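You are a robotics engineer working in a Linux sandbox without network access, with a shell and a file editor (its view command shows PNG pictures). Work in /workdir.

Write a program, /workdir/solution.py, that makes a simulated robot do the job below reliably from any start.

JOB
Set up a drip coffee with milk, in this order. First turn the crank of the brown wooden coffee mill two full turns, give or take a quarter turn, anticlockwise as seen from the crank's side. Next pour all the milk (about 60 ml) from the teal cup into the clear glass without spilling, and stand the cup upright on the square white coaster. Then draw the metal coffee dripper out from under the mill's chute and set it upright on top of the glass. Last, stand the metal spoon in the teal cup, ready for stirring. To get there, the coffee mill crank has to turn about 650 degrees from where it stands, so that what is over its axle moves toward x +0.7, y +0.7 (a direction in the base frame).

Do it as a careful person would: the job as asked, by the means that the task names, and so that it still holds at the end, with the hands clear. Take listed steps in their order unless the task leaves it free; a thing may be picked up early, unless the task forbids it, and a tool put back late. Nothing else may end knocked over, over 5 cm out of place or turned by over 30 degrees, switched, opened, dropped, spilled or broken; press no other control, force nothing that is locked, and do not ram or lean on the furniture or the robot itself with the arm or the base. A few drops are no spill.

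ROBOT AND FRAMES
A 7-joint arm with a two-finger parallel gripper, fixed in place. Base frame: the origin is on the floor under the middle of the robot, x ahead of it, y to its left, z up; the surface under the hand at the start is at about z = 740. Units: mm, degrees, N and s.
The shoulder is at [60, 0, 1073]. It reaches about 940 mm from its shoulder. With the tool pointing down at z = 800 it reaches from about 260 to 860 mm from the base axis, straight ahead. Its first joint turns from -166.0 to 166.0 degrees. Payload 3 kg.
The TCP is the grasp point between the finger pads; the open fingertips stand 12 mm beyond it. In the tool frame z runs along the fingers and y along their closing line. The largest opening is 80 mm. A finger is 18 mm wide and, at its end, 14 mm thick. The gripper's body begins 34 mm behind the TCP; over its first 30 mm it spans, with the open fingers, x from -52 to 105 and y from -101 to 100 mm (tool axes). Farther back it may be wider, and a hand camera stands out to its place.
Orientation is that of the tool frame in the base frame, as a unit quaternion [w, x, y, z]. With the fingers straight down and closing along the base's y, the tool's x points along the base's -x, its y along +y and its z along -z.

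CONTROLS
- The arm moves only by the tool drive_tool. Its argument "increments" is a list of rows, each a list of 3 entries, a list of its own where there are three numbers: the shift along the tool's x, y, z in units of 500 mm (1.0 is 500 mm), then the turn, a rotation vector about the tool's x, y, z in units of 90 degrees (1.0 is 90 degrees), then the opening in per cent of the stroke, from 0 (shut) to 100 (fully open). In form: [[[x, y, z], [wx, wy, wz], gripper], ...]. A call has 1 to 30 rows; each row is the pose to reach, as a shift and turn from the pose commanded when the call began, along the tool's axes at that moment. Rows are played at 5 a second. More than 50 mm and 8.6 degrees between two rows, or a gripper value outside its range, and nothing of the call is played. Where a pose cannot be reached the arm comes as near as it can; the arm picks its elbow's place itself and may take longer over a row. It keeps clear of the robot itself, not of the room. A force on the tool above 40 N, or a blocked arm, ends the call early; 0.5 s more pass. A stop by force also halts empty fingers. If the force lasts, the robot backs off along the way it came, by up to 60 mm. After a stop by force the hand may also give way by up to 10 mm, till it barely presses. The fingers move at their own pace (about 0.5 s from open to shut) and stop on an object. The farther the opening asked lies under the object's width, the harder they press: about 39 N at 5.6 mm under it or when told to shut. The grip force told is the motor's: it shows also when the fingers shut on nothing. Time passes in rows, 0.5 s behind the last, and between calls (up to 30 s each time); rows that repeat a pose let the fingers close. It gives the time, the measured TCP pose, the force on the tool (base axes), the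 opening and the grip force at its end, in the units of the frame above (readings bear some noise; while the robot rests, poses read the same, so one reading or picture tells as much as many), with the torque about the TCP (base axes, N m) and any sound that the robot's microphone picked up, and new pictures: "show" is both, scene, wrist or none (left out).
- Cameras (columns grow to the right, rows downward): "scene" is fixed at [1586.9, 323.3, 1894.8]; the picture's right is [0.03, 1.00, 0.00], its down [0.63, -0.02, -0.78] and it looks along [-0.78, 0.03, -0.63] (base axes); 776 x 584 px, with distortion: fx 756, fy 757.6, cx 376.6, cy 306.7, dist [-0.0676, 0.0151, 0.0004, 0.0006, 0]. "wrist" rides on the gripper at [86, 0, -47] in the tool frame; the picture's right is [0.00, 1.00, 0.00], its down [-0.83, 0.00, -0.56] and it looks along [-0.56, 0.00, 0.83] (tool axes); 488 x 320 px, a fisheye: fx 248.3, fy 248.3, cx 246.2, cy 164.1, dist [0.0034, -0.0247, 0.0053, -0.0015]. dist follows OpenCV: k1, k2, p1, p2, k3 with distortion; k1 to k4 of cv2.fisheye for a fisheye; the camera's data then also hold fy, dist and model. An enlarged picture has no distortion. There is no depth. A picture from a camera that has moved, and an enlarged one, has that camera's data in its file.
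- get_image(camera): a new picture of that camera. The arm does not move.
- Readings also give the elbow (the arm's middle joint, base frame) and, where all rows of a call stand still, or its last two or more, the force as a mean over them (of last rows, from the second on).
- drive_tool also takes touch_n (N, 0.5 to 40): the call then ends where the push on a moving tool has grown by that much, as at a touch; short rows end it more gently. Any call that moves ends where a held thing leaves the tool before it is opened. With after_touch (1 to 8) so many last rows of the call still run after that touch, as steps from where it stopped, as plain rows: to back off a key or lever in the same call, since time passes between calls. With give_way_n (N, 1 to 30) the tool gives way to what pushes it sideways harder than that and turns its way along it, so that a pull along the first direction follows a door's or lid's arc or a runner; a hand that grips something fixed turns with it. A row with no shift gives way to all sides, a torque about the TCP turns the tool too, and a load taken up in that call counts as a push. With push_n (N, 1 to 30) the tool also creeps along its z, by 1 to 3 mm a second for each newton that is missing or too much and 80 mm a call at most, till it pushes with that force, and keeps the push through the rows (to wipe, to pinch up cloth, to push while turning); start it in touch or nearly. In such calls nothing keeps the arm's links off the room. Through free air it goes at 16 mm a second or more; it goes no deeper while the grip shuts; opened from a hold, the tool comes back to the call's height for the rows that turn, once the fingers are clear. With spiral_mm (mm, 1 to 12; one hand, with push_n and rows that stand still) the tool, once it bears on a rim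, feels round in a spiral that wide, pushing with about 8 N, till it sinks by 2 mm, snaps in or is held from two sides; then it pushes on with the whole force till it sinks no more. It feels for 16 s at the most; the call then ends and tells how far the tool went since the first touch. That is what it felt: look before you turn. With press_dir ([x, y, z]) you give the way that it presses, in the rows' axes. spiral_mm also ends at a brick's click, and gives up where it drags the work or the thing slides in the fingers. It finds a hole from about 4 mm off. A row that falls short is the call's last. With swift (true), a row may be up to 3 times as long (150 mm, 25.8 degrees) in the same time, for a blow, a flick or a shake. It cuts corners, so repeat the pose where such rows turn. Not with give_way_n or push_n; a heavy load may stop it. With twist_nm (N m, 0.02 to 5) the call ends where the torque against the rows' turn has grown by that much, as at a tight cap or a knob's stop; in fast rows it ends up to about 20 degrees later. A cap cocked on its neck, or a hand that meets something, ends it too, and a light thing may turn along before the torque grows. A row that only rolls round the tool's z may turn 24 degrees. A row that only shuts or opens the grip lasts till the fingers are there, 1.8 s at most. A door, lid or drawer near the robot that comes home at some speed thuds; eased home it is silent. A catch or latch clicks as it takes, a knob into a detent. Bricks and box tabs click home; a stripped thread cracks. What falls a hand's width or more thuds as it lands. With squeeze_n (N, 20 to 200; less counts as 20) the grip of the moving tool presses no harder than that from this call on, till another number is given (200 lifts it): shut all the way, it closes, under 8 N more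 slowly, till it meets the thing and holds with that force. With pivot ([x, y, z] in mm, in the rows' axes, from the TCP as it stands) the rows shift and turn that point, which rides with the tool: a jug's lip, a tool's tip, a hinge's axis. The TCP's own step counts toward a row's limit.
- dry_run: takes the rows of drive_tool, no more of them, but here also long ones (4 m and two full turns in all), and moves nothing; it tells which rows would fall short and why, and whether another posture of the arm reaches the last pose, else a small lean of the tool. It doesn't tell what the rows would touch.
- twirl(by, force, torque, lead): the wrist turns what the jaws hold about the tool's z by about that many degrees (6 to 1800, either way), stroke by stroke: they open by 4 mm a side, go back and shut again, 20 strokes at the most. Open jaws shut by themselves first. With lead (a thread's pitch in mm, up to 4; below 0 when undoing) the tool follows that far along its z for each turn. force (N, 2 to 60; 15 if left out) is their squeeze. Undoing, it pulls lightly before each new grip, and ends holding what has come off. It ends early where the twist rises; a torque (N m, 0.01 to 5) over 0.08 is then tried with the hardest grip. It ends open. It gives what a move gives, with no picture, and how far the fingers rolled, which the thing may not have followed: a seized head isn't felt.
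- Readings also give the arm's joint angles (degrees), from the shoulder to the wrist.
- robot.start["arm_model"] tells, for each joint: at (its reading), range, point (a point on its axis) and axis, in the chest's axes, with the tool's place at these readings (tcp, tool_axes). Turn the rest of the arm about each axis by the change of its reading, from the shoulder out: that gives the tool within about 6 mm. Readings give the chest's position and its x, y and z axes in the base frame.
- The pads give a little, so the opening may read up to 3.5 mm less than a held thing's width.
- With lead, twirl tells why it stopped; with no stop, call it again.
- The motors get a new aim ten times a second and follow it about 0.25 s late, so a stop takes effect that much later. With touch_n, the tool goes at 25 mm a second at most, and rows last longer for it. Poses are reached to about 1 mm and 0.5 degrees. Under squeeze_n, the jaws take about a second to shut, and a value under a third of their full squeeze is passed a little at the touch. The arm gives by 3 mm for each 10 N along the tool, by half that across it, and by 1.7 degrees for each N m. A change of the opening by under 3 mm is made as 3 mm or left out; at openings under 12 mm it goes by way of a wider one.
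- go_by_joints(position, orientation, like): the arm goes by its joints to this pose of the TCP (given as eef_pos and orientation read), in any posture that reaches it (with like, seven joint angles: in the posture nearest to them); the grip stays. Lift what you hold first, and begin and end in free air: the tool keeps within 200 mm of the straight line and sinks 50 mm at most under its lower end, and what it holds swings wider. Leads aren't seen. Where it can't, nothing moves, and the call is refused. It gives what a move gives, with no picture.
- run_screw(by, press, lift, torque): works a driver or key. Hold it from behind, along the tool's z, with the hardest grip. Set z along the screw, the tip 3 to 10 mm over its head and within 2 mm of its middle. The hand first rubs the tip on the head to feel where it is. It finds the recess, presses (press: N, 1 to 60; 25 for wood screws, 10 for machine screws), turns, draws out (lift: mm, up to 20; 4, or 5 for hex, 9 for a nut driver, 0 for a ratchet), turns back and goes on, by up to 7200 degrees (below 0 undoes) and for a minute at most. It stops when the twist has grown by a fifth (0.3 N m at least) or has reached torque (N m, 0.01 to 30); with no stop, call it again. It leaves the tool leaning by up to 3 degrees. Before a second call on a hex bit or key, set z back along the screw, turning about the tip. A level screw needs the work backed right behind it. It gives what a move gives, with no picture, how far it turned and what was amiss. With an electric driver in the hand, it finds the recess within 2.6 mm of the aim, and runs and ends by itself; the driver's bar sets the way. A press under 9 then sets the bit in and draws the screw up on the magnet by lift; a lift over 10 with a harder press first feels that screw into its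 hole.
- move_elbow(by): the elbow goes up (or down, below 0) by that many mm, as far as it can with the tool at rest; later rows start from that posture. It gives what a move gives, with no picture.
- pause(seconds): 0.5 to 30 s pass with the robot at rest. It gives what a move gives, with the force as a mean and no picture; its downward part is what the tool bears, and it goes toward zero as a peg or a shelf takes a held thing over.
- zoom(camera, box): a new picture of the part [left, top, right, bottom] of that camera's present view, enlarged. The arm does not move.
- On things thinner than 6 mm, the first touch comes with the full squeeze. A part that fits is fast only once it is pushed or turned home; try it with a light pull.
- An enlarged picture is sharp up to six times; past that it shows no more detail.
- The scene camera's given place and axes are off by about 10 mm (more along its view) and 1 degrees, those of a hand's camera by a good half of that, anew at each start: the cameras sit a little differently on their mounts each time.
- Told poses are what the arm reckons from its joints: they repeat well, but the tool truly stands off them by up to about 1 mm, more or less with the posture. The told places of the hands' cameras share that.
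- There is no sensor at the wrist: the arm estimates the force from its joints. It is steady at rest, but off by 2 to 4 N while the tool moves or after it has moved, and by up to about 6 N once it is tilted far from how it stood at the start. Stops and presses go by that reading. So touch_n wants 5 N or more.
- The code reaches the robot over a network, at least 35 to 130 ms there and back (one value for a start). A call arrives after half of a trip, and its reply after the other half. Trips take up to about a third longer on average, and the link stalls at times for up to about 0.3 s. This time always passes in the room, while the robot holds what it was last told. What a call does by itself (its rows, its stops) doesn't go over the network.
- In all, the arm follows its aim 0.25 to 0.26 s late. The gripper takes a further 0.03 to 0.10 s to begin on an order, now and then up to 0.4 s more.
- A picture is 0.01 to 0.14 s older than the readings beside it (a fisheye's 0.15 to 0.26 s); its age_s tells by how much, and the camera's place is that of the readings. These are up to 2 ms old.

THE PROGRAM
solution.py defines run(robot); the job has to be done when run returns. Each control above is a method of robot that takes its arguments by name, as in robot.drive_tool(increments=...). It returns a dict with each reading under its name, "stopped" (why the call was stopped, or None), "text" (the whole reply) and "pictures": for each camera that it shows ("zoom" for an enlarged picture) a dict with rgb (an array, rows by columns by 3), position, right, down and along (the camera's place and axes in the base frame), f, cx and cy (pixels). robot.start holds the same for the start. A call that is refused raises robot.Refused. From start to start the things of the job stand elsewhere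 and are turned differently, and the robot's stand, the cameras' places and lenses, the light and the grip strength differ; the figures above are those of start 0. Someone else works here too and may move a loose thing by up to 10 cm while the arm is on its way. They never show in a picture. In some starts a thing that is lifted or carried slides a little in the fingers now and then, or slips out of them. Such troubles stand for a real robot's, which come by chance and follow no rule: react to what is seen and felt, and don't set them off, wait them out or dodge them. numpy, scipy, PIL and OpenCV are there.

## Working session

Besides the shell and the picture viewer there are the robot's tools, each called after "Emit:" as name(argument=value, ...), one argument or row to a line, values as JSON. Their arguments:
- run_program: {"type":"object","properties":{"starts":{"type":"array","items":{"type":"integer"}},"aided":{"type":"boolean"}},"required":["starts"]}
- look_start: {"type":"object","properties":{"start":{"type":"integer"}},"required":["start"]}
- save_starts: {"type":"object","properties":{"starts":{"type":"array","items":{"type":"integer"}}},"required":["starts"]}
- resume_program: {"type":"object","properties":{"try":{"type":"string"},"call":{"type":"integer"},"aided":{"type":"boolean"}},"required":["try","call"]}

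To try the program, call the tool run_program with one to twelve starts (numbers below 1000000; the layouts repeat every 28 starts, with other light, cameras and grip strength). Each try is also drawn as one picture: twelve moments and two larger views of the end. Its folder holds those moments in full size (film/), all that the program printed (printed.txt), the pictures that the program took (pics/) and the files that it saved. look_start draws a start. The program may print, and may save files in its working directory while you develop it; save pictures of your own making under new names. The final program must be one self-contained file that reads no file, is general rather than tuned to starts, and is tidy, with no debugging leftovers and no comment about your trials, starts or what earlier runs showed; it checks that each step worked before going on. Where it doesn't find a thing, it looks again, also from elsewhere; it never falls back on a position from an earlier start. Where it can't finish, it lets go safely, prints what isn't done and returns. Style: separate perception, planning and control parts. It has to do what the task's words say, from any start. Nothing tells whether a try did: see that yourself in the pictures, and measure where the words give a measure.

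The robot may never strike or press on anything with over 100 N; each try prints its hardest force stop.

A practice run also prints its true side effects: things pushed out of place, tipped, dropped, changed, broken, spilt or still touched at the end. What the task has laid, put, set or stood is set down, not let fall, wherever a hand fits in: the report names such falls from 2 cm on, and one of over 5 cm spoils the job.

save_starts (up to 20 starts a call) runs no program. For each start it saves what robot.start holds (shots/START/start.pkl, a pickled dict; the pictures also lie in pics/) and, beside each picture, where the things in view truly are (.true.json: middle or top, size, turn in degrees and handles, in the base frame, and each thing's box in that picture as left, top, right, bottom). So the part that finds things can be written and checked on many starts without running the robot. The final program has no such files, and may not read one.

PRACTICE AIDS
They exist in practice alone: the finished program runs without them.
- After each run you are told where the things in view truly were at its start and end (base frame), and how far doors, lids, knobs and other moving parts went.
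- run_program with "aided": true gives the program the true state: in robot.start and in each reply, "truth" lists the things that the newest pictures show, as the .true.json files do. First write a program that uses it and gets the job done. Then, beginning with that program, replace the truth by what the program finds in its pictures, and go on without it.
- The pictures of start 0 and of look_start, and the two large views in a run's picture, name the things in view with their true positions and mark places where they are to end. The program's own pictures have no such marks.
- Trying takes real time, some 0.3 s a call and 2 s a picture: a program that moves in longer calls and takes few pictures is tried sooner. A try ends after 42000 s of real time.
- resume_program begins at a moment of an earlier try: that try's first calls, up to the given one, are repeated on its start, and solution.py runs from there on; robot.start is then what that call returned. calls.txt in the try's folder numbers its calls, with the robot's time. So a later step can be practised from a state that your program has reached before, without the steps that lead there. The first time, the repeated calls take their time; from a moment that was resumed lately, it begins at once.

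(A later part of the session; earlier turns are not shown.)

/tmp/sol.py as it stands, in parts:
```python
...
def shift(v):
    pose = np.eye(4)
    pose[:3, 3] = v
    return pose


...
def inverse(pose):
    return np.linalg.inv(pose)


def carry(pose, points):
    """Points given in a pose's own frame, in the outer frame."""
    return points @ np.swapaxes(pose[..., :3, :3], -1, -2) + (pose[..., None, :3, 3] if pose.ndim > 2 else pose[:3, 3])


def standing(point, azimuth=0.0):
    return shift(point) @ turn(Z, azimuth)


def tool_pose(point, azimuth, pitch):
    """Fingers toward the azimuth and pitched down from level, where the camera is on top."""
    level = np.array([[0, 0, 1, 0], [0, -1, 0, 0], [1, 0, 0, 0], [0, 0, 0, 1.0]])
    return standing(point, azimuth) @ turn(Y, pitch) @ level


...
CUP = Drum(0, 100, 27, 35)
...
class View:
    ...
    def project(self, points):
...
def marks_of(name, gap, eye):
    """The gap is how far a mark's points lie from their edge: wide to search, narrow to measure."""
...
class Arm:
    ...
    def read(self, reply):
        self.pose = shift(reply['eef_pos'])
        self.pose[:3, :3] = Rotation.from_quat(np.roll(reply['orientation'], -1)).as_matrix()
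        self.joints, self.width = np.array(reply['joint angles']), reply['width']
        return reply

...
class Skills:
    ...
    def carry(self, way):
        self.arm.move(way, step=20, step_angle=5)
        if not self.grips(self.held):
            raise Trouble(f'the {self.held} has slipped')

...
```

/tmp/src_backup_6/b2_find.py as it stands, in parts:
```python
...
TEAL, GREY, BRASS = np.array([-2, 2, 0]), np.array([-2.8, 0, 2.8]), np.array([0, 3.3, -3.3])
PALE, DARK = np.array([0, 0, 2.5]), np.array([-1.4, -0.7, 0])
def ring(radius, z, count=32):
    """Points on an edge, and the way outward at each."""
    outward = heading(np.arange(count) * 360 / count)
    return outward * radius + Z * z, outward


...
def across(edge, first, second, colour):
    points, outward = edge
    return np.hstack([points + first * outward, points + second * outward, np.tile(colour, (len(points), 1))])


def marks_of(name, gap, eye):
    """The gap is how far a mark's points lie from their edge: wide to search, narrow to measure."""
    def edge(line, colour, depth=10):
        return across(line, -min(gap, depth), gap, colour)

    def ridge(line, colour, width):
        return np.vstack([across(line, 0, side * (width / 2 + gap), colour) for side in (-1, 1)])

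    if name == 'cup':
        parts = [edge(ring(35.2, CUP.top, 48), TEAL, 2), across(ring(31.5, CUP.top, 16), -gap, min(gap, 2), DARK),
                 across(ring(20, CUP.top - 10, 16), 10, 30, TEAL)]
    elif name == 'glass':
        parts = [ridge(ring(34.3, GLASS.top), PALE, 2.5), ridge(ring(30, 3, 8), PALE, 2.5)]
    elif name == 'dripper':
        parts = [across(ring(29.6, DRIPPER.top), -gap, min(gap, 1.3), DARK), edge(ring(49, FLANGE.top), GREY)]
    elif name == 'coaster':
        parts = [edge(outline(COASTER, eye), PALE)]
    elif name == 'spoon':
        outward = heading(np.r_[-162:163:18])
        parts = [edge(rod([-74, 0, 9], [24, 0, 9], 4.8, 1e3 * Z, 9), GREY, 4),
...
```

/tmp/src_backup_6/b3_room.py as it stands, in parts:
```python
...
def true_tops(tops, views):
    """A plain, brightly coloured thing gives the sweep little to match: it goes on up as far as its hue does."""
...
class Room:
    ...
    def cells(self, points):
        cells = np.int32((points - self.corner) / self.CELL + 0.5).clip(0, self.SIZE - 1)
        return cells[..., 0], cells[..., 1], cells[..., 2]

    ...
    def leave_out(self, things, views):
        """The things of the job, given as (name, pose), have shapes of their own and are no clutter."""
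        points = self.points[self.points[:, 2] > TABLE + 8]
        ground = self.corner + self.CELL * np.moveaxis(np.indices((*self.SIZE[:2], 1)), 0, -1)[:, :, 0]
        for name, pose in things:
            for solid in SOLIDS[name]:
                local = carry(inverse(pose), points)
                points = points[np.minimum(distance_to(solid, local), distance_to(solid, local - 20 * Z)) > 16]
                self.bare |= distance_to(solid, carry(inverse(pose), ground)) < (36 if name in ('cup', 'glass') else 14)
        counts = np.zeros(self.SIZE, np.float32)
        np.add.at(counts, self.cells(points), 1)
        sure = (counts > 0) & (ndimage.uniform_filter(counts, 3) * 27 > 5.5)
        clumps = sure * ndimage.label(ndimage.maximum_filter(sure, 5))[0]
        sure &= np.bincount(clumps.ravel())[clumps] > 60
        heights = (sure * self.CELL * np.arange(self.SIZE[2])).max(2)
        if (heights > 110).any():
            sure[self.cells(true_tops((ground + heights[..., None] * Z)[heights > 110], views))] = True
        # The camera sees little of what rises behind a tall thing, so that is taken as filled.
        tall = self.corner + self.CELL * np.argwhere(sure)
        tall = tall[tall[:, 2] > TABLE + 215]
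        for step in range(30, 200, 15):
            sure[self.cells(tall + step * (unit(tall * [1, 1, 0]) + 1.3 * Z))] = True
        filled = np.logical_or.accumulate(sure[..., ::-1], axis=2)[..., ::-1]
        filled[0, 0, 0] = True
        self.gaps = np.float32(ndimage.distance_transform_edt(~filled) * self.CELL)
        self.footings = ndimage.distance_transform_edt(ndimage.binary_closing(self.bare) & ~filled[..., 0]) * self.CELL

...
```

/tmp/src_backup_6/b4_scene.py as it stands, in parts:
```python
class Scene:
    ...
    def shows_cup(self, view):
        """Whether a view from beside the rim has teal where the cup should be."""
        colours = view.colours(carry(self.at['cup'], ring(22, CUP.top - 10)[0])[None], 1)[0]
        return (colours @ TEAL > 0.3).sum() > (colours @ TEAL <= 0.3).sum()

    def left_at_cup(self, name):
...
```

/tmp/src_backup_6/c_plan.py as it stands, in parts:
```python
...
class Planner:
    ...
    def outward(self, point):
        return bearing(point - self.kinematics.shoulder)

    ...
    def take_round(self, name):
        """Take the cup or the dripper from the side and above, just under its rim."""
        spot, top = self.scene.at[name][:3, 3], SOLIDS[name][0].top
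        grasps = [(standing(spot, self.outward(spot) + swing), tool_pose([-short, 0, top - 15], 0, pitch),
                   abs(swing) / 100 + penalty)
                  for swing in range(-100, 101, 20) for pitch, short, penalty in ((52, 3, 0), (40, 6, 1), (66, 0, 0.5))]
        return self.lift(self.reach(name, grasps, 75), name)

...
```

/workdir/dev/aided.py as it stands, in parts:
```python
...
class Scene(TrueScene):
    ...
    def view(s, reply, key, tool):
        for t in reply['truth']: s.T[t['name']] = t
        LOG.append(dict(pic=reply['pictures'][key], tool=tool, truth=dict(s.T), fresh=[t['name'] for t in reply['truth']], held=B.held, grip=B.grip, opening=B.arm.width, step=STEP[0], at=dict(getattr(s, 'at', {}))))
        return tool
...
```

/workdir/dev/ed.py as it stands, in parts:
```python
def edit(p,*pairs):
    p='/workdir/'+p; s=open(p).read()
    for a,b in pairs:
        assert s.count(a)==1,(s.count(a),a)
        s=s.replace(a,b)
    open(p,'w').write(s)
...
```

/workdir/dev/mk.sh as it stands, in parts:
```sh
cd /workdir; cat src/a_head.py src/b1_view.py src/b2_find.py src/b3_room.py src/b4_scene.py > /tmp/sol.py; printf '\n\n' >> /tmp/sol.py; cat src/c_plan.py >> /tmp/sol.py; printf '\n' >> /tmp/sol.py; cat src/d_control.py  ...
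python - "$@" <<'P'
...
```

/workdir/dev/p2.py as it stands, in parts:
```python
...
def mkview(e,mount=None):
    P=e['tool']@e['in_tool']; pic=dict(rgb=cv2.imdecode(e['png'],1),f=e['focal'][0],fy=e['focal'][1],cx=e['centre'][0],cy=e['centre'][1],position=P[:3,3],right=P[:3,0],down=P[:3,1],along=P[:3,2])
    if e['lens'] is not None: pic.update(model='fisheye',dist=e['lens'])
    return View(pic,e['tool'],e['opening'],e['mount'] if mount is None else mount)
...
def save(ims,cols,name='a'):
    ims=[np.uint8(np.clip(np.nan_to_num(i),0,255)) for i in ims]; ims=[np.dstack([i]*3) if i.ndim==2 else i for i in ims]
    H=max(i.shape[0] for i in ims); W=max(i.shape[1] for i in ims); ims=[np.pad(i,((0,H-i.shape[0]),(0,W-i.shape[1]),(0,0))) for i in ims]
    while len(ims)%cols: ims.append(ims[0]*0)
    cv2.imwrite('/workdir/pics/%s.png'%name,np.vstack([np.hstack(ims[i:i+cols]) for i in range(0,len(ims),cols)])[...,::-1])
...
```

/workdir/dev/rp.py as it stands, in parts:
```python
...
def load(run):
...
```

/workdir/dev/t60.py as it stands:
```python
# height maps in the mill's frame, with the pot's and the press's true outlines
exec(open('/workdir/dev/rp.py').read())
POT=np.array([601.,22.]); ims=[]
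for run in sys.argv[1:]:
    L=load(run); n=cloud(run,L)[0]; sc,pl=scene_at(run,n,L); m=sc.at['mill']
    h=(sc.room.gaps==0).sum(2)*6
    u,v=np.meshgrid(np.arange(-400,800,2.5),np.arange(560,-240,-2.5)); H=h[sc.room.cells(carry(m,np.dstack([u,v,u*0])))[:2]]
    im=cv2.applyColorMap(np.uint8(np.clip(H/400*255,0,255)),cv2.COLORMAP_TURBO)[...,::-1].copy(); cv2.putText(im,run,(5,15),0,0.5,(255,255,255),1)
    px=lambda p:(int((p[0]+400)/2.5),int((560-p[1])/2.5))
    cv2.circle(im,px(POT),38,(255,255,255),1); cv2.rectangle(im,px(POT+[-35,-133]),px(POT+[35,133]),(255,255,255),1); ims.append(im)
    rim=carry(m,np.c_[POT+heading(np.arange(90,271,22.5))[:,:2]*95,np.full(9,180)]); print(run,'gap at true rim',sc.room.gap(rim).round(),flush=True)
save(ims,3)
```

View /workdir/pics/a.png

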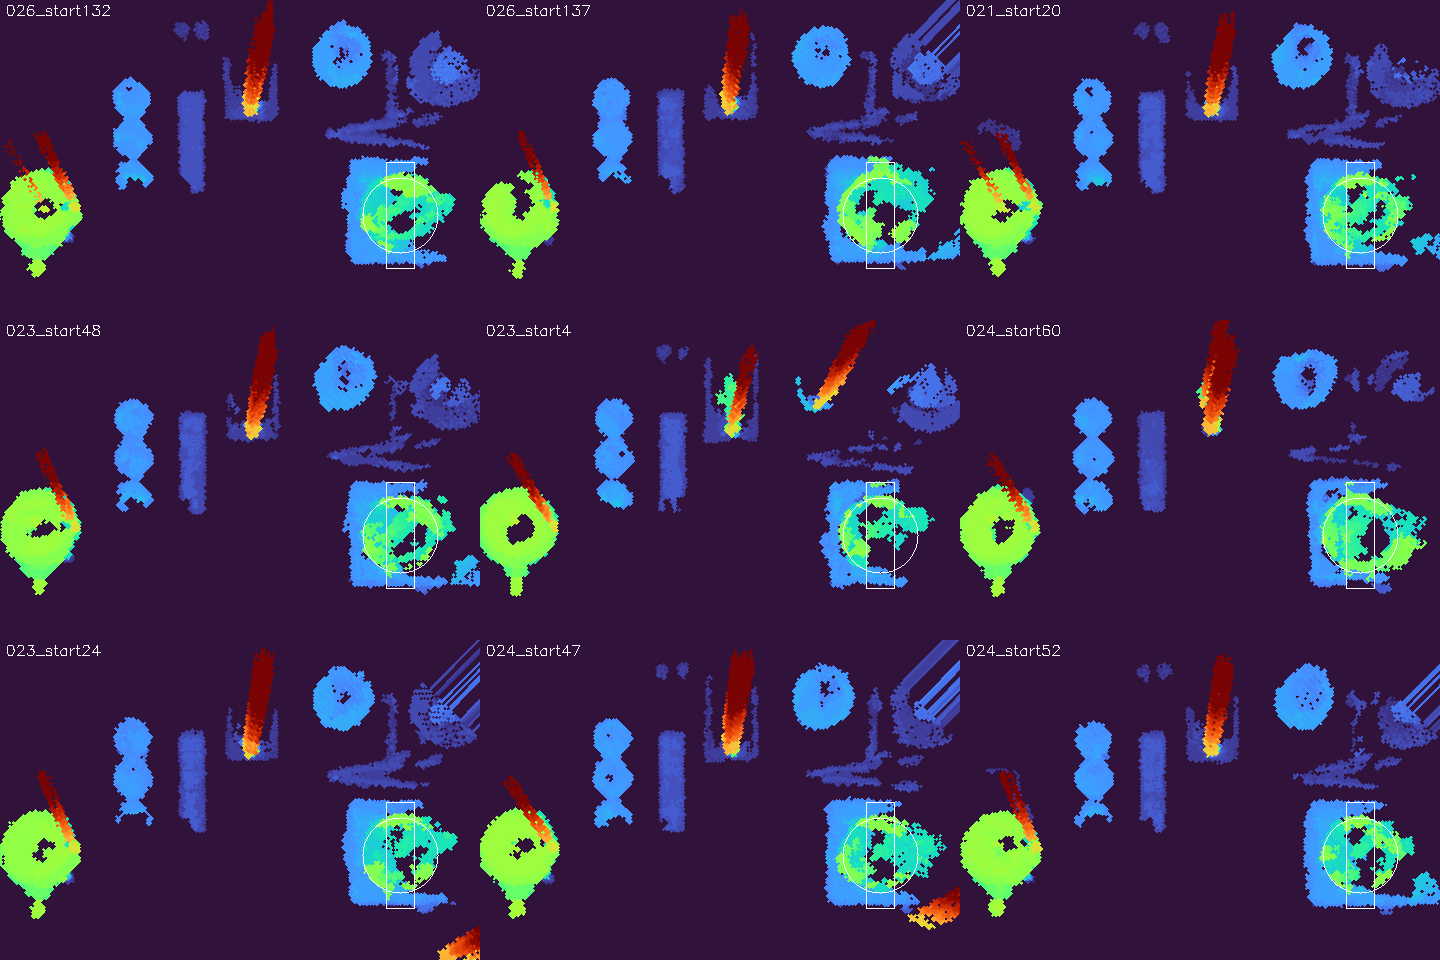

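```bash
cd /workdir; cat dev/t54.py; cat dev/mk.sh; head -30 dev/p2.py; cat > /tmp/e1.py <<'E'
exec(open('/workdir/dev/ed.py').read())
edit('src/b3_room.py',
("""            sure[self.cells(true_tops((ground + heights[..., None] * Z)[heights > 110], views))] = True
""","""            sure[self.cells(true_tops((ground + heights[..., None] * Z)[heights > 110], views))] = True
        # A shiny thing shows only in patches, so the gaps between high patches are bridged.
        bridged = cv2.morphologyEx(heights.clip(0, 210), cv2.MORPH_CLOSE, np.ones((17, 17)))
        sure[self.cells((ground + bridged[..., None] * Z)[bridged > 110])] = True
"""))
E
python /tmp/e1.py; sh dev/mk.sh; python dev/t60.py 026_start132 026_start137 021_start20 023_start48 023_start4 024_start60 023_start24 024_start47 024_start52
```

```text
# replay every logged find with the present code
exec(open('dev/rp.py').read())
import re
for run in sys.argv[1:]:
    L=load(run); sc,_=scene_at(run,len(L)-1,L); res={}
    for l in open(f'runs/{run}/dev.txt'):
        m=re.search(r'find (\w+) (\d) (True|False) score ([-\d.]+).* pic (\d+) call',l)
        if not m: continue
        name,k,ok0,s0,i=m[1],int(m[2]),m[3],float(m[4]),int(m[5]); e=L[i]
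        views=[mkview(x) for x in L[i-k+1:i+1]]; sc.at=dict(e['at'])
        if e['held']: views[0].blank(moved(e['tool']@inverse(e['grip']),thing_balls(e['held']))+[0,0,0,3])
        radius={1:110,2:120,3:220}[k]; before=sc.at[name]
        fits=[sc.look(name,views,before[:3,3],w,sc.room.near_table) for w in (6,radius)]
        if k>1: fits+=[reconcile(name,views,p,sc.opaque(name)) for p,_ in fits]
        st=[displacement(name,p,before)<8 for p,_ in fits]; (P,s),stayed=max(zip(fits,st),key=lambda o:o[0][1]*(1.2 if o[1] else 1))
        ok=s>=sc.SURE[name]*(.7 if stayed else 1); G=true_pose(e['truth'],name); er=np.linalg.norm((P-G)[:3,3])
        old=re.search(r'err \[([^\]]*)\]',l); old=np.linalg.norm(np.array(old[1].split(),float)) if old else np.nan
        res.setdefault((name,k>1),[]).append((s,er,old))
        if not ok or er>4.5 or ok0=='False': print('  ',run,i,name,k,'was',ok0,s0,'now',ok,'%.2f err %.1f'%(s,er))
    print(run,*['%s%s %.2f e%.1f/%.1f'%(n,'*' if m else '',np.min(v,0)[0],*np.median(v,0)[1:]) for (n,m),v in sorted(res.items())],flush=True)
cd /workdir; cat src/a_head.py src/b1_view.py src/b2_find.py src/b3_room.py src/b4_scene.py > /tmp/sol.py; printf '\n\n' >> /tmp/sol.py; cat src/c_plan.py >> /tmp/sol.py; printf '\n' >> /tmp/sol.py; cat src/d_control.py >> /tmp/sol.py
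python - "$@" <<'P'
import re,sys,ast
s=open('/tmp/sol.py').read()
s=re.sub(r'\n+(\n(?:def |class |# =====[^\n]*\n# [A-Z]))',r'\n\n\1',s)
s=re.sub(r'\n{4,}','\n\n\n',s)
if 'dev' in sys.argv: s+=open('/workdir/dev/logger.py').read()
ast.parse(s); open('/workdir/solution.py','w').write(s); print(s.count('\n'),'lines')
P
import sys,glob,pickle,time,os
for f in ['src/a_head.py']+sorted(glob.glob('/workdir/src/b*.py'))+['src/c_plan.py']: exec(compile(open(os.path.join('/workdir',f)).read(),f,'exec'))
np.set_printoptions(suppress=True,linewidth=200,precision=2)
_s=open('/workdir/dev/logger.py').read(); exec(_s[_s.index('NAMES ='):_s.index('LOG, TRUTH')]); exec(_s[_s.index('def true_pose'):_s.index('class Spy')])
def mkview(e,mount=None):
    P=e['tool']@e['in_tool']; pic=dict(rgb=cv2.imdecode(e['png'],1),f=e['focal'][0],fy=e['focal'][1],cx=e['centre'][0],cy=e['centre'][1],position=P[:3,3],right=P[:3,0],down=P[:3,1],along=P[:3,2])
    if e['lens'] is not None: pic.update(model='fisheye',dist=e['lens'])
    return View(pic,e['tool'],e['opening'],e['mount'] if mount is None else mount)
def load(run):
    d=sorted(glob.glob('/workdir/runs/%s'%run))[-1]; return pickle.load(open(d+'/log2.pkl','rb'))
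def save(ims,cols,name='a'):
    ims=[np.uint8(np.clip(np.nan_to_num(i),0,255)) for i in ims]; ims=[np.dstack([i]*3) if i.ndim==2 else i for i in ims]
    H=max(i.shape[0] for i in ims); W=max(i.shape[1] for i in ims); ims=[np.pad(i,((0,H-i.shape[0]),(0,W-i.shape[1]),(0,0))) for i in ims]
    while len(ims)%cols: ims.append(ims[0]*0)
    cv2.imwrite('/workdir/pics/%s.png'%name,np.vstack([np.hstack(ims[i:i+cols]) for i in range(0,len(ims),cols)])[...,::-1])
if __name__=='__main__' and sys.argv[0].endswith('p2.py'):
    L=load(sys.argv[1]); ims=[]
    for i in map(int,sys.argv[3:]):
        im=cv2.imdecode(L[i]['png'],1)
        if im.shape[0]>320: im=cv2.resize(im,(320,320),interpolation=cv2.INTER_AREA)
        cv2.putText(im,'%d %s'%(i,L[i]['step']),(5,15),0,0.5,(255,0,255),1); ims.append(im)
    save(ims,int(sys.argv[2])); print(len(L))
1754 lines
026_start132 gap at true rim [ 0.  0. 24. 18.  6.  0.  6. 12. 29.]
026_start137 gap at true rim [ 0.  0.  0.  0.  0.  6.  8. 12. 27.]
021_start20 gap at true rim [ 0.  0.  0.  0.  6.  0.  8.  8. 17.]
023_start48 gap at true rim [ 0.  0. 19. 13.  0.  0.  8.  6. 18.]
023_start4 gap at true rim [ 0.  0.  0.  0.  0.  0. 19. 38. 57.]
024_start60 gap at true rim [ 0.  0.  0. 12.  6.  6. 13.  6.  6.]
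023_start24 gap at true rim [ 0.  0.  6. 42. 18.  0.  0.  6. 13.]
024_start47 gap at true rim [ 0.  0. 12.  8.  0.  0.  6.  8. 24.]
024_start52 gap at true rim [ 0.  0. 12.  6.  0. 12.  0.  6. 27.]
```

View /workdir/pics/a.png

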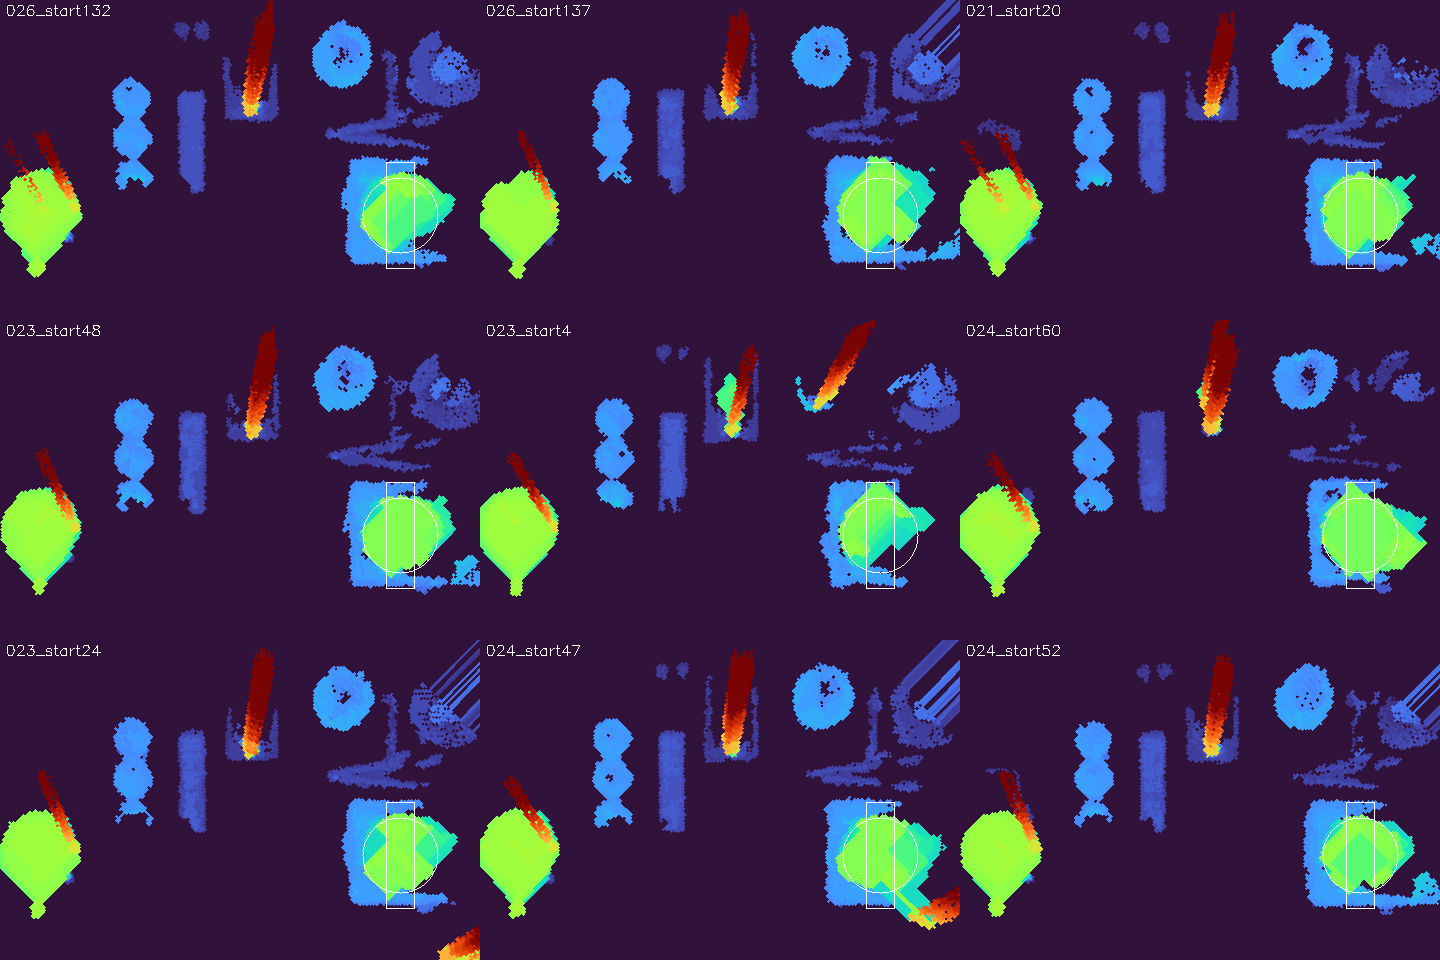

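```bash
cd /workdir; cat > /tmp/e1.py <<'E'
exec(open('/workdir/dev/ed.py').read())
edit('src/b3_room.py',
("""        # A shiny thing shows only in patches, so the gaps between high patches are bridged.
        bridged = cv2.morphologyEx(heights.clip(0, 210), cv2.MORPH_CLOSE, np.ones((17, 17)))
        sure[self.cells((ground + bridged[..., None] * Z)[bridged > 110])] = True
""","""        # A shiny thing shows only in patches, so each group of high patches counts with its convex hull.
        groups, count = ndimage.label(ndimage.maximum_filter(heights > 110, 7))
        for group, level in product(range(1, count + 1), range(19, 36)):
            patches = cv2.findNonZero(np.uint8((groups == group) & (heights >= self.CELL * level)))
            if patches is not None:
                sure[..., level] |= cv2.fillConvexPoly(np.zeros_like(heights), cv2.convexHull(patches), 1) > 0
"""))
E
python /tmp/e1.py; sh dev/mk.sh; python dev/t60.py 026_start132 026_start137 021_start20 023_start48 023_start4 024_start60 023_start24 024_start47 024_start52
```

```text
1757 lines
026_start132 gap at true rim [ 0.  0.  6.  8.  0.  0.  6. 12. 27.]
026_start137 gap at true rim [ 0.  0.  0.  0.  0.  0.  6. 12. 15.]
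021_start20 gap at true rim [ 0.  0.  0.  0.  0.  0.  6.  8. 12.]
023_start48 gap at true rim [0. 0. 6. 8. 0. 0. 8. 6. 8.]
023_start4 gap at true rim [ 0.  0.  0.  0.  0.  0. 17. 38. 57.]
024_start60 gap at true rim [0. 0. 0. 0. 0. 6. 8. 6. 6.]
023_start24 gap at true rim [ 0.  0.  6. 13.  8.  0.  0.  6.  6.]
024_start47 gap at true rim [ 0.  0.  0.  0.  0.  0.  6.  8. 17.]
024_start52 gap at true rim [ 0.  0.  6.  6.  0.  0.  0.  6. 17.]
```

View /workdir/pics/a.png

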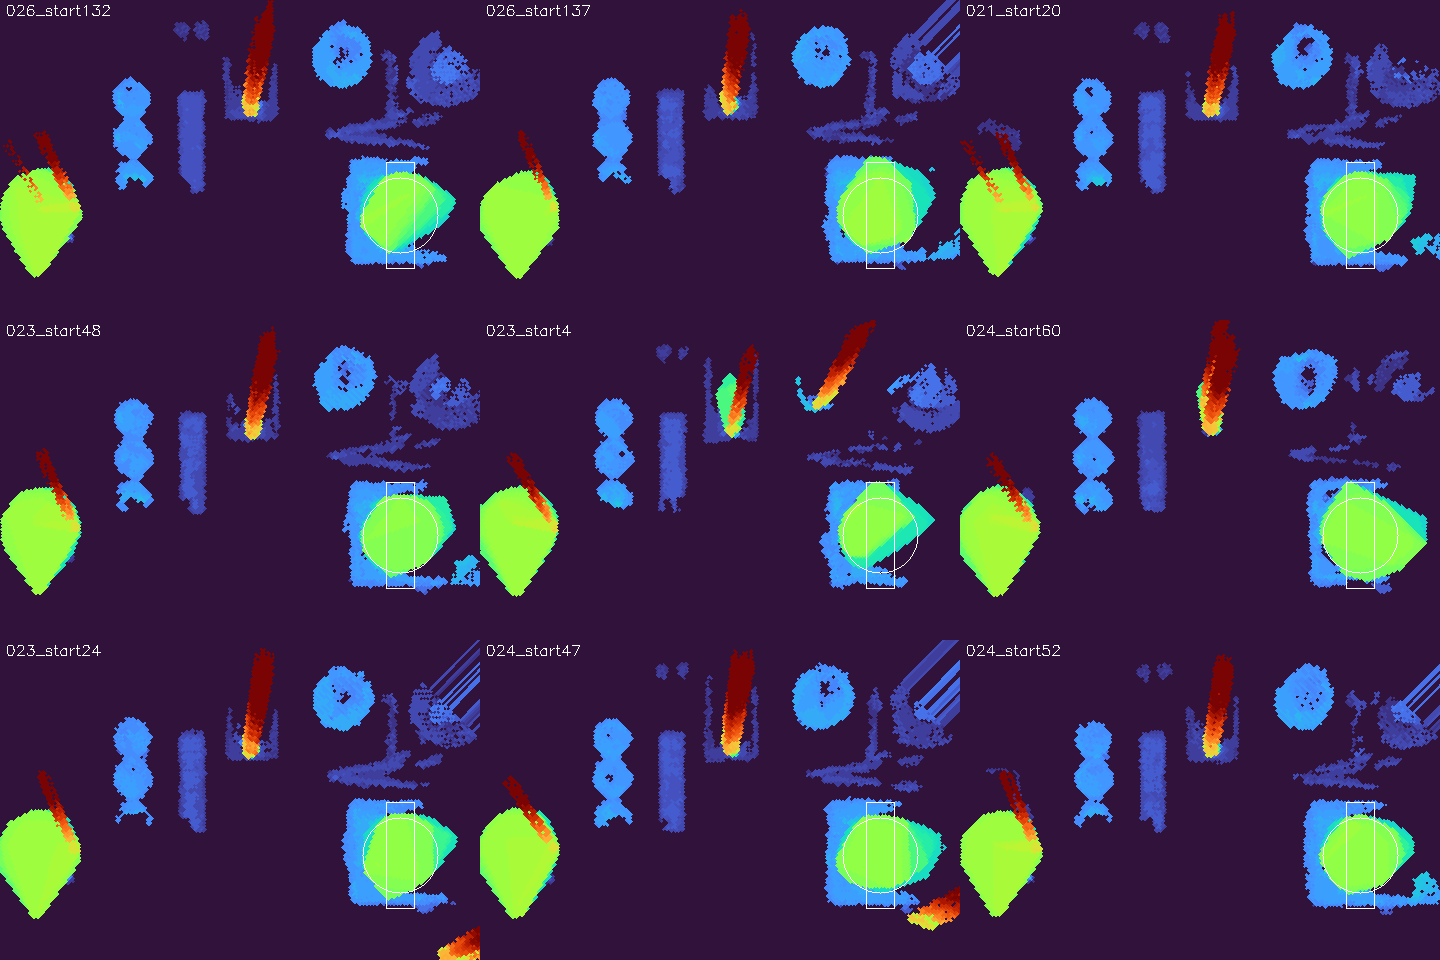

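```bash
cd /workdir; cat > /tmp/e1.py <<'E'
exec(open('/workdir/dev/ed.py').read())
edit('src/b2_find.py',
("""        parts = [edge(ring(35.2, CUP.top, 48), TEAL, 2), across(ring(31.5, CUP.top, 16), -gap, min(gap, 2), DARK),
                 across(ring(20, CUP.top - 10, 16), 10, 30, TEAL)]
""","""        (rim, outward), foot = ring(35.2, CUP.top, 48), ring(CUP.bottom_radius, 0, 48)[0]
        wall_shows = (np.cross(np.cross(Z, outward), rim - foot) * (eye - rim)).sum(1, keepdims=True) > 0
        parts = [edge((np.where(wall_shows, foot, rim), outward), TEAL, 2),
                 across(ring(31.5, CUP.top, 16), -gap, min(gap, 2), DARK),
                 across(ring(20, CUP.top - 10, 16), 10, 30, TEAL)]
"""))
edit('src/b4_scene.py',
("""        \"\"\"Whether a view from beside the rim has teal where the cup should be.\"\"\"
        colours = view.colours(carry(self.at['cup'], ring(22, CUP.top - 10)[0])[None], 1)[0]
        return (colours @ TEAL > 0.3).sum() > (colours @ TEAL <= 0.3).sum()
""","""        \"\"\"Whether a view from beside the rim has teal where the cup should be, or black if it is very near.\"\"\"
        colours = view.colours(carry(self.at['cup'], ring(22, CUP.top - 10)[0])[None], 1)[0]
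        colours = colours[np.isfinite(colours[:, 0])]
        return 2 * ((colours @ TEAL > 0.3) | (colours.max(1) < 3.2)).sum() >= len(colours)
"""))
edit('src/c_plan.py',
("""        grasps = [(standing(spot, self.outward(spot) + swing), tool_pose([-short, 0, top - 15], 0, pitch),
                   abs(swing) / 100 + penalty)
                  for swing in range(-100, 101, 20) for pitch, short, penalty in ((52, 3, 0), (40, 6, 1), (66, 0, 0.5))]
""","""        slants = ((52, 3, 0), (40, 6, 1), *{'cup': [(28, 7, 2), (66, 0, 3)], 'dripper': [(66, 0, 0.5)]}[name])
        grasps = [(standing(spot, self.outward(spot) + swing), tool_pose([-short, 0, top - 15], 0, pitch),
                   abs(swing) / 100 + penalty) for swing in range(-100, 101, 20) for pitch, short, penalty in slants]
"""))
E
python /tmp/e1.py; sh dev/mk.sh; python dev/t61.py
```

```text
1761 lines
186 aim [-2. 66.] fit [ -4.   -0.6 -19.5] 0.53 nominal 0.42 kept [ -4.   -0.6 -19.5]
228 aim [-2. 66.] fit [ -4.   -0.6 -20.3] 0.52 nominal 0.42 kept [ -4.   -0.6 -20.3]
231 aim [-47.  66.] fit [ -3.5   0.1 -18. ] 0.51 nominal 0.41 kept [ -4.   -0.6 -20.3]
236 aim [-47. 106.] fit [ -7.   -0.6 -24.7] 0.37 nominal 0.32 kept [ -4.   -0.6 -20.3]
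248 aim [-47.  66.] fit [ -4.   -0.6 -20.2] 0.49 nominal 0.48 kept [ -4.   -0.6 -20.3]
254 aim [-51. 104.] fit [ -4.    0.4 -18.5] 0.46 nominal 0.39 kept [ -4.   -0.6 -20.3]
273 aim [-23.  66.] fit [ -2.7  -2.4 -11.5] 0.49 nominal 0.47 kept [ -4.   -0.6 -20.3]
278 aim [-26. 104.] fit [ -3.    0.1 -13.8] 0.37 nominal 0.38 kept [ -4.   -0.6 -20.3]
290 aim [-47.  66.] fit [ -4.5  -1.  -21.8] 0.55 nominal 0.49 kept [ -4.   -0.6 -20.3]
296 aim [-54. 100.] fit [ -1.8  -2.1 -13. ] 0.41 nominal 0.36 kept [ -4.   -0.6 -20.3]
306 aim [-7. 66.] fit [ -3.   -0.1 -17.8] 0.52 nominal 0.46 kept [ -4.   -0.6 -20.3]
312 aim [-7. 66.] fit [ -2.   -1.5 -15.8] 0.38 nominal 0.32 kept [ -4.   -0.6 -20.3]
8.7 grip [ 0. 28.] (320,163,150|az105 p136) map gap 56 true pot gap 173
9.8 grip [ 0. 28.] (320,172,150|az105 p136) map gap 49 true pot gap 175
10.1 grip [ 0. 28.] (321,154,150|az105 p136) map gap 63 true pot gap 172
10.5 grip [ 0. 28.] (321,170,151|az81 p133) map gap 31 true pot gap 191
10.8 grip [ 0. 28.] (319,161,151|az81 p133) map gap 39 true pot gap 191
14.6 grip [ 0. 28.] (313,152,151|az58 p133) map gap 4 true pot gap 197
15.4 grip [ 0. 28.] (318,160,151|az58 p133) map gap -1 true pot gap 197
19.5 grip [ 0. 40.] (318,160,150|az58 p145) map gap -10 true pot gap 197
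20.4 grip [ 0. 40.] (314,152,150|az58 p145) map gap -9 true pot gap 197
21.0 grip [ 0. 28.] (323,168,151|az58 p133) map gap -11 true pot gap 197
{'mill': array([-0.,  0.,  0.]), 'cup': array([177., 113.,   0.]), 'glass': array([309., 167.,   0.]), 'crank': array([ -0.,  -5., 142.]), 'dripper': array([ -0., -15.,  12.]), 'coaster': array([413., 120.,   0.]), 'spoon': array([ 300., -110.,    0.])}
```

```bash
cd /workdir; timeout 560 python dev/t54.py 024_start12 024_start15 024_start16 024_start18 024_start47 024_start52 024_start60 024_start78 2>&1 | sed 's/coaster[^ ]* [^ ]* [^ ]*//g; s/dripper.*//'
```

```text
   024_start12 68 spoon 1 was False 0.36 now False 0.36 err 67.9
024_start12   cup 0.68 e0.4/0.6 cup* 0.70 e2.4/2.1 
024_start15   cup 0.75 e2.0/2.1 cup* 0.70 e1.6/2.1 
024_start16   cup 0.69 e1.8/1.8 cup* 0.69 e2.0/1.8 
024_start18   cup 0.74 e2.5/1.5 cup* 0.72 e1.6/1.7 
024_start47   cup 0.71 e1.2/1.3 cup* 0.73 e2.8/2.7 
   024_start52 44 glass 2 was False 0.27 now True 0.55 err 0.3
   024_start52 47 glass 3 was False 0.22 now True 0.58 err 0.3
   024_start52 50 glass 3 was False 0.2 now True 0.39 err 0.6
   024_start52 63 glass 2 was False 0.29 now True 0.55 err 0.5
   024_start52 66 glass 3 was False 0.22 now True 0.58 err 0.6
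   024_start52 69 glass 3 was False 0.18 now True 0.38 err 0.6
024_start52   cup 0.82 e1.2/1.3 cup* 0.73 e1.9/2.1 
024_start60   cup 0.68 e1.9/1.7 cup* 0.70 e2.3/2.2 
024_start78   cup 0.69 e1.0/1.3 cup* 0.70 e1.2/1.1 
```

```bash
cd /workdir; cat > dev/t63.py <<'E'
exec(open('/workdir/dev/rp.py').read())
run='026_start132'; L=load(run); K={e['k']:e for e in L}
g0=tool_pose([0,0,85],0,66); ims=[]
for k in (186,228):
    e=K[k]; e['opening']=67.5; v=mkview(e)
    for dz,dx in ((0,0),(-20,-4)):
        P=v.tool@inverse(g0)@shift([dx,0,dz]); im=cv2.resize(v.rgb,None,fx=2,fy=2); im=np.uint8(255*(im/255)**.6)
        m=marks_of('cup',2,carry(inverse(P),v.eye))
        for a,b in zip(v.project(carry(P,m[:,:3])),v.project(carry(P,m[:,3:6]))):
            cv2.circle(im,tuple(np.int32(a*2)),2,(255,0,0),-1); cv2.circle(im,tuple(np.int32(b*2)),2,(255,255,0),-1)
        ims.append(im[300:,130:850])
save(ims,2)
E
python dev/t63.py
```

```text
(no output)
```

View /workdir/pics/a.png

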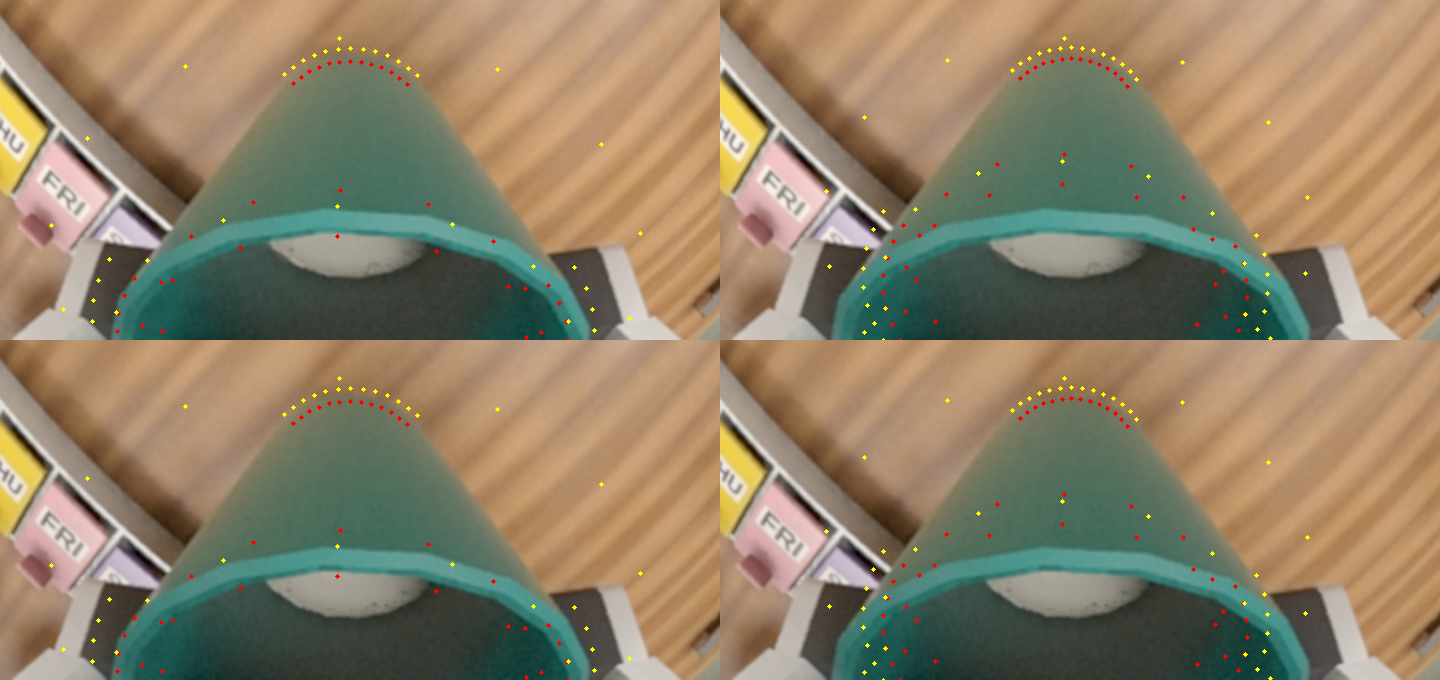

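```bash
cd /workdir; cp /tmp/src_backup_6/b2_find.py src/b2_find.py; cat dev/plantest.py dev/t37.py; cat dev/truthscene.py | head -70
```

```text
import os,sys,time,pickle; sys.path.insert(0,'/workdir')
from tab import truth
for f in ('src/a_head.py','src/c_plan.py','dev/truthscene.py'): exec(open('/workdir/'+f).read())
np.set_printoptions(suppress=True,linewidth=200)
def desc(P,sc):
    L=inverse(sc.at['mill'])@P
    return '(%d,%d,%d|az%d p%d)'%(*L[:3,3],wrap(bearing(np.cross(Z,L[:3,1]))-90),np.degrees(np.arctan2(-L[2,2],L[2,0])))
def show(tag,r,sc,t0):
    if not os.environ.get('V'): print(' %s %.1f(%.0fs)'%(tag,r.cost,time.time()-t0),end=''); trace.clear(); return
    print('  %-7s cost %.1f %.1fs'%(tag,r.cost,time.time()-t0),'in',desc(r.side[0][-1],sc) if r.side else '',r.side[1].round().astype(int) if r.side else '','->',' '.join(desc(l[-1],sc) for l in r.legs),r.joints.round().astype(int),' '.join(trace)); trace.clear()
_ext=Planner.extend
def ext(self,*a,**k):
    r=_ext(self,*a,**k); trace.append('%d:%.1f'%(len(r),r[0].cost if r else -1)); return r
Planner.extend=ext; trace=[]; THR=12

def attempt(tag,f):
    t0=time.time(); rs=f()
    if not rs: print(' ',tag,'FAIL',trace if os.environ.get('V') else '',end=''); trace.clear(); return None
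    show(tag,rs[0],sc,t0); return rs[0]
for s in map(int,sys.argv[2:]):
    d=pickle.load(open(f'/workdir/shots/{s}/start.pkl','rb')); sc=TrueScene(truth(s)); sc.at['crank']=crank_pose(sc.at['mill'],40)
    pl=Planner(Kinematics(d),sc); print(s,end='')
    if 'k' in sys.argv[1]:
        for a in (70,):
            sc.at['crank']=crank_pose(sc.at['mill'],a); attempt('k%d'%a,lambda: pl.take_knob(a))
        sc.at['crank']=crank_pose(sc.at['mill'],33)
    if 'c' in sys.argv[1]:
        r=attempt('cup',lambda: pl.pour(pl.take_round('cup')))
        if r:
            q=r.joints[None]
            for P in resample(np.array([r.legs[-1][::-1]+[r.legs[-2][-1]]]),20,6)[0]: q,_=pl.kinematics.follow(P[None],q)
            r=Route(0,r.grip,r.legs[-2][-1],q[0],[],None,None)
            attempt('coast',lambda: pl.set_on([r],'cup','coaster'))
            attempt('aside',lambda: pl.put_aside([r],'cup'))
    sc.at['cup']=sc.at['coaster']@shift(4*Z)
    if 'd' in sys.argv[1]:
        r=attempt('draw',lambda: pl.draw_out(pl.take_sheltered_dripper()))
        if r:
            sc.at['dripper']=r.legs[-1][0]@inverse(r.grip)
            attempt('drip',lambda: pl.set_on(pl.take_round('dripper'),'dripper','glass'))
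    sc.at['dripper']=sc.at['glass']@shift(95*Z)
    if 's' in sys.argv[1]:
        f=lambda: pl.stand_spoon(pl.take_spoon_by_end())
        r=attempt('spoon',f)
        if r is None or r.cost>THR:
            r=attempt('park',lambda: pl.park_spoon(pl.take_spoon_anyhow()))
            if r: sc.at['spoon']=r.legs[-1][0]@inverse(r.grip); attempt('spoon2',f)
    print()
# which bystanders moved between which pictures
exec(open('dev/rp.py').read())
for run in sys.argv[1:]:
    L=load(run); last={}
    for i,e in enumerate(L):
        for n in e['fresh']:
            t=e['truth'][n]
            if n in NAMES.values() and n not in('glass','blank coaster') or 'tablet' in n or 'mill' in n or 'centre' not in t: continue
            if n in last:
                j,o=last[n]; d=np.subtract(t['centre'],o['centre'])
                if np.linalg.norm(d)>2.5 or abs(wrap(t.get('yaw',0)-o.get('yaw',0)))>2.5: print(run,n,'pics',j,i,'calls',L[j]['call'],e['call'],e['step'],d,wrap(t.get('yaw',0)-o.get('yaw',0)))
            last[n]=(i,t)
def true_pose(t, name):
    c = np.array(t['centre'], float); z = t['foot_top_z'][0]
    return standing([c[0], c[1], z], t['yaw'])
NAMES = {'cup': 'tooth mug', 'glass': 'glass', 'coaster': 'blank coaster', 'dripper': 'coffee dripper', 'spoon': 'spoon'}
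class ModelClutter:
    def __init__(s, mill):
        s.inv = inverse(mill).astype(np.float32)
        s.S = [((-310,45),Drum(118,192,101,101)),((0,0),Box((-228,33,160),(-213,58,225))),((0,0),Box((-340,-125,116),(-280,-45,196))),((-241,-24),Drum(0,120,14,14)),
               ((-70,115),Drum(0,80,42,42)),((-70,214),Drum(0,80,42,42)),((0,0),Box((58,85,0),(96,330,32))),((0,0),Box((185,270,0),(275,450,14))),((0,0),Box((215,285,0),(245,315,290))),((0,0),Box((210,300,200),(250,440,290))),((0,0),Box((220,370,290),(240,440,460))),
               ((0,0),Box((480,-105,0),(810,155,100))),((600,25),Drum(100,180,95,95)),((0,0),Box((575,-115,150),(625,165,175)))]
    def distance(s, P):
        L = carry(s.inv, P)
        return np.min([distance_to(so, L - np.float32([c[0], c[1], 0])) for c, so in s.S], 0)
class TrueScene:
    def __init__(s, T):
        s.at = {n: true_pose(T[m], n) for n, m in NAMES.items()}
        s.at['mill'] = s.at['dripper'] @ shift([0, 15, -12]); s.at['crank'] = crank_pose(s.at['mill'], 70)
        s.clutter = ModelClutter(s.at['mill']); s.room = s; s.gap = s.clutter.distance
    def top(s, name):
        so = SOLIDS[name][0]
        return carry(s.at[name], Z * (so.top if isinstance(so, Drum) else so.high[2]))
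    def footing(s, P):
        L = carry(inverse(s.at['mill']), P.reshape(-1, 3)); d = np.minimum(L[:, 1] + 155, L[:, 0] + 125)
        return np.minimum(d, s.clutter.distance(P.reshape(-1, 3) + 5 * Z)).reshape(P.shape[:-1])
```

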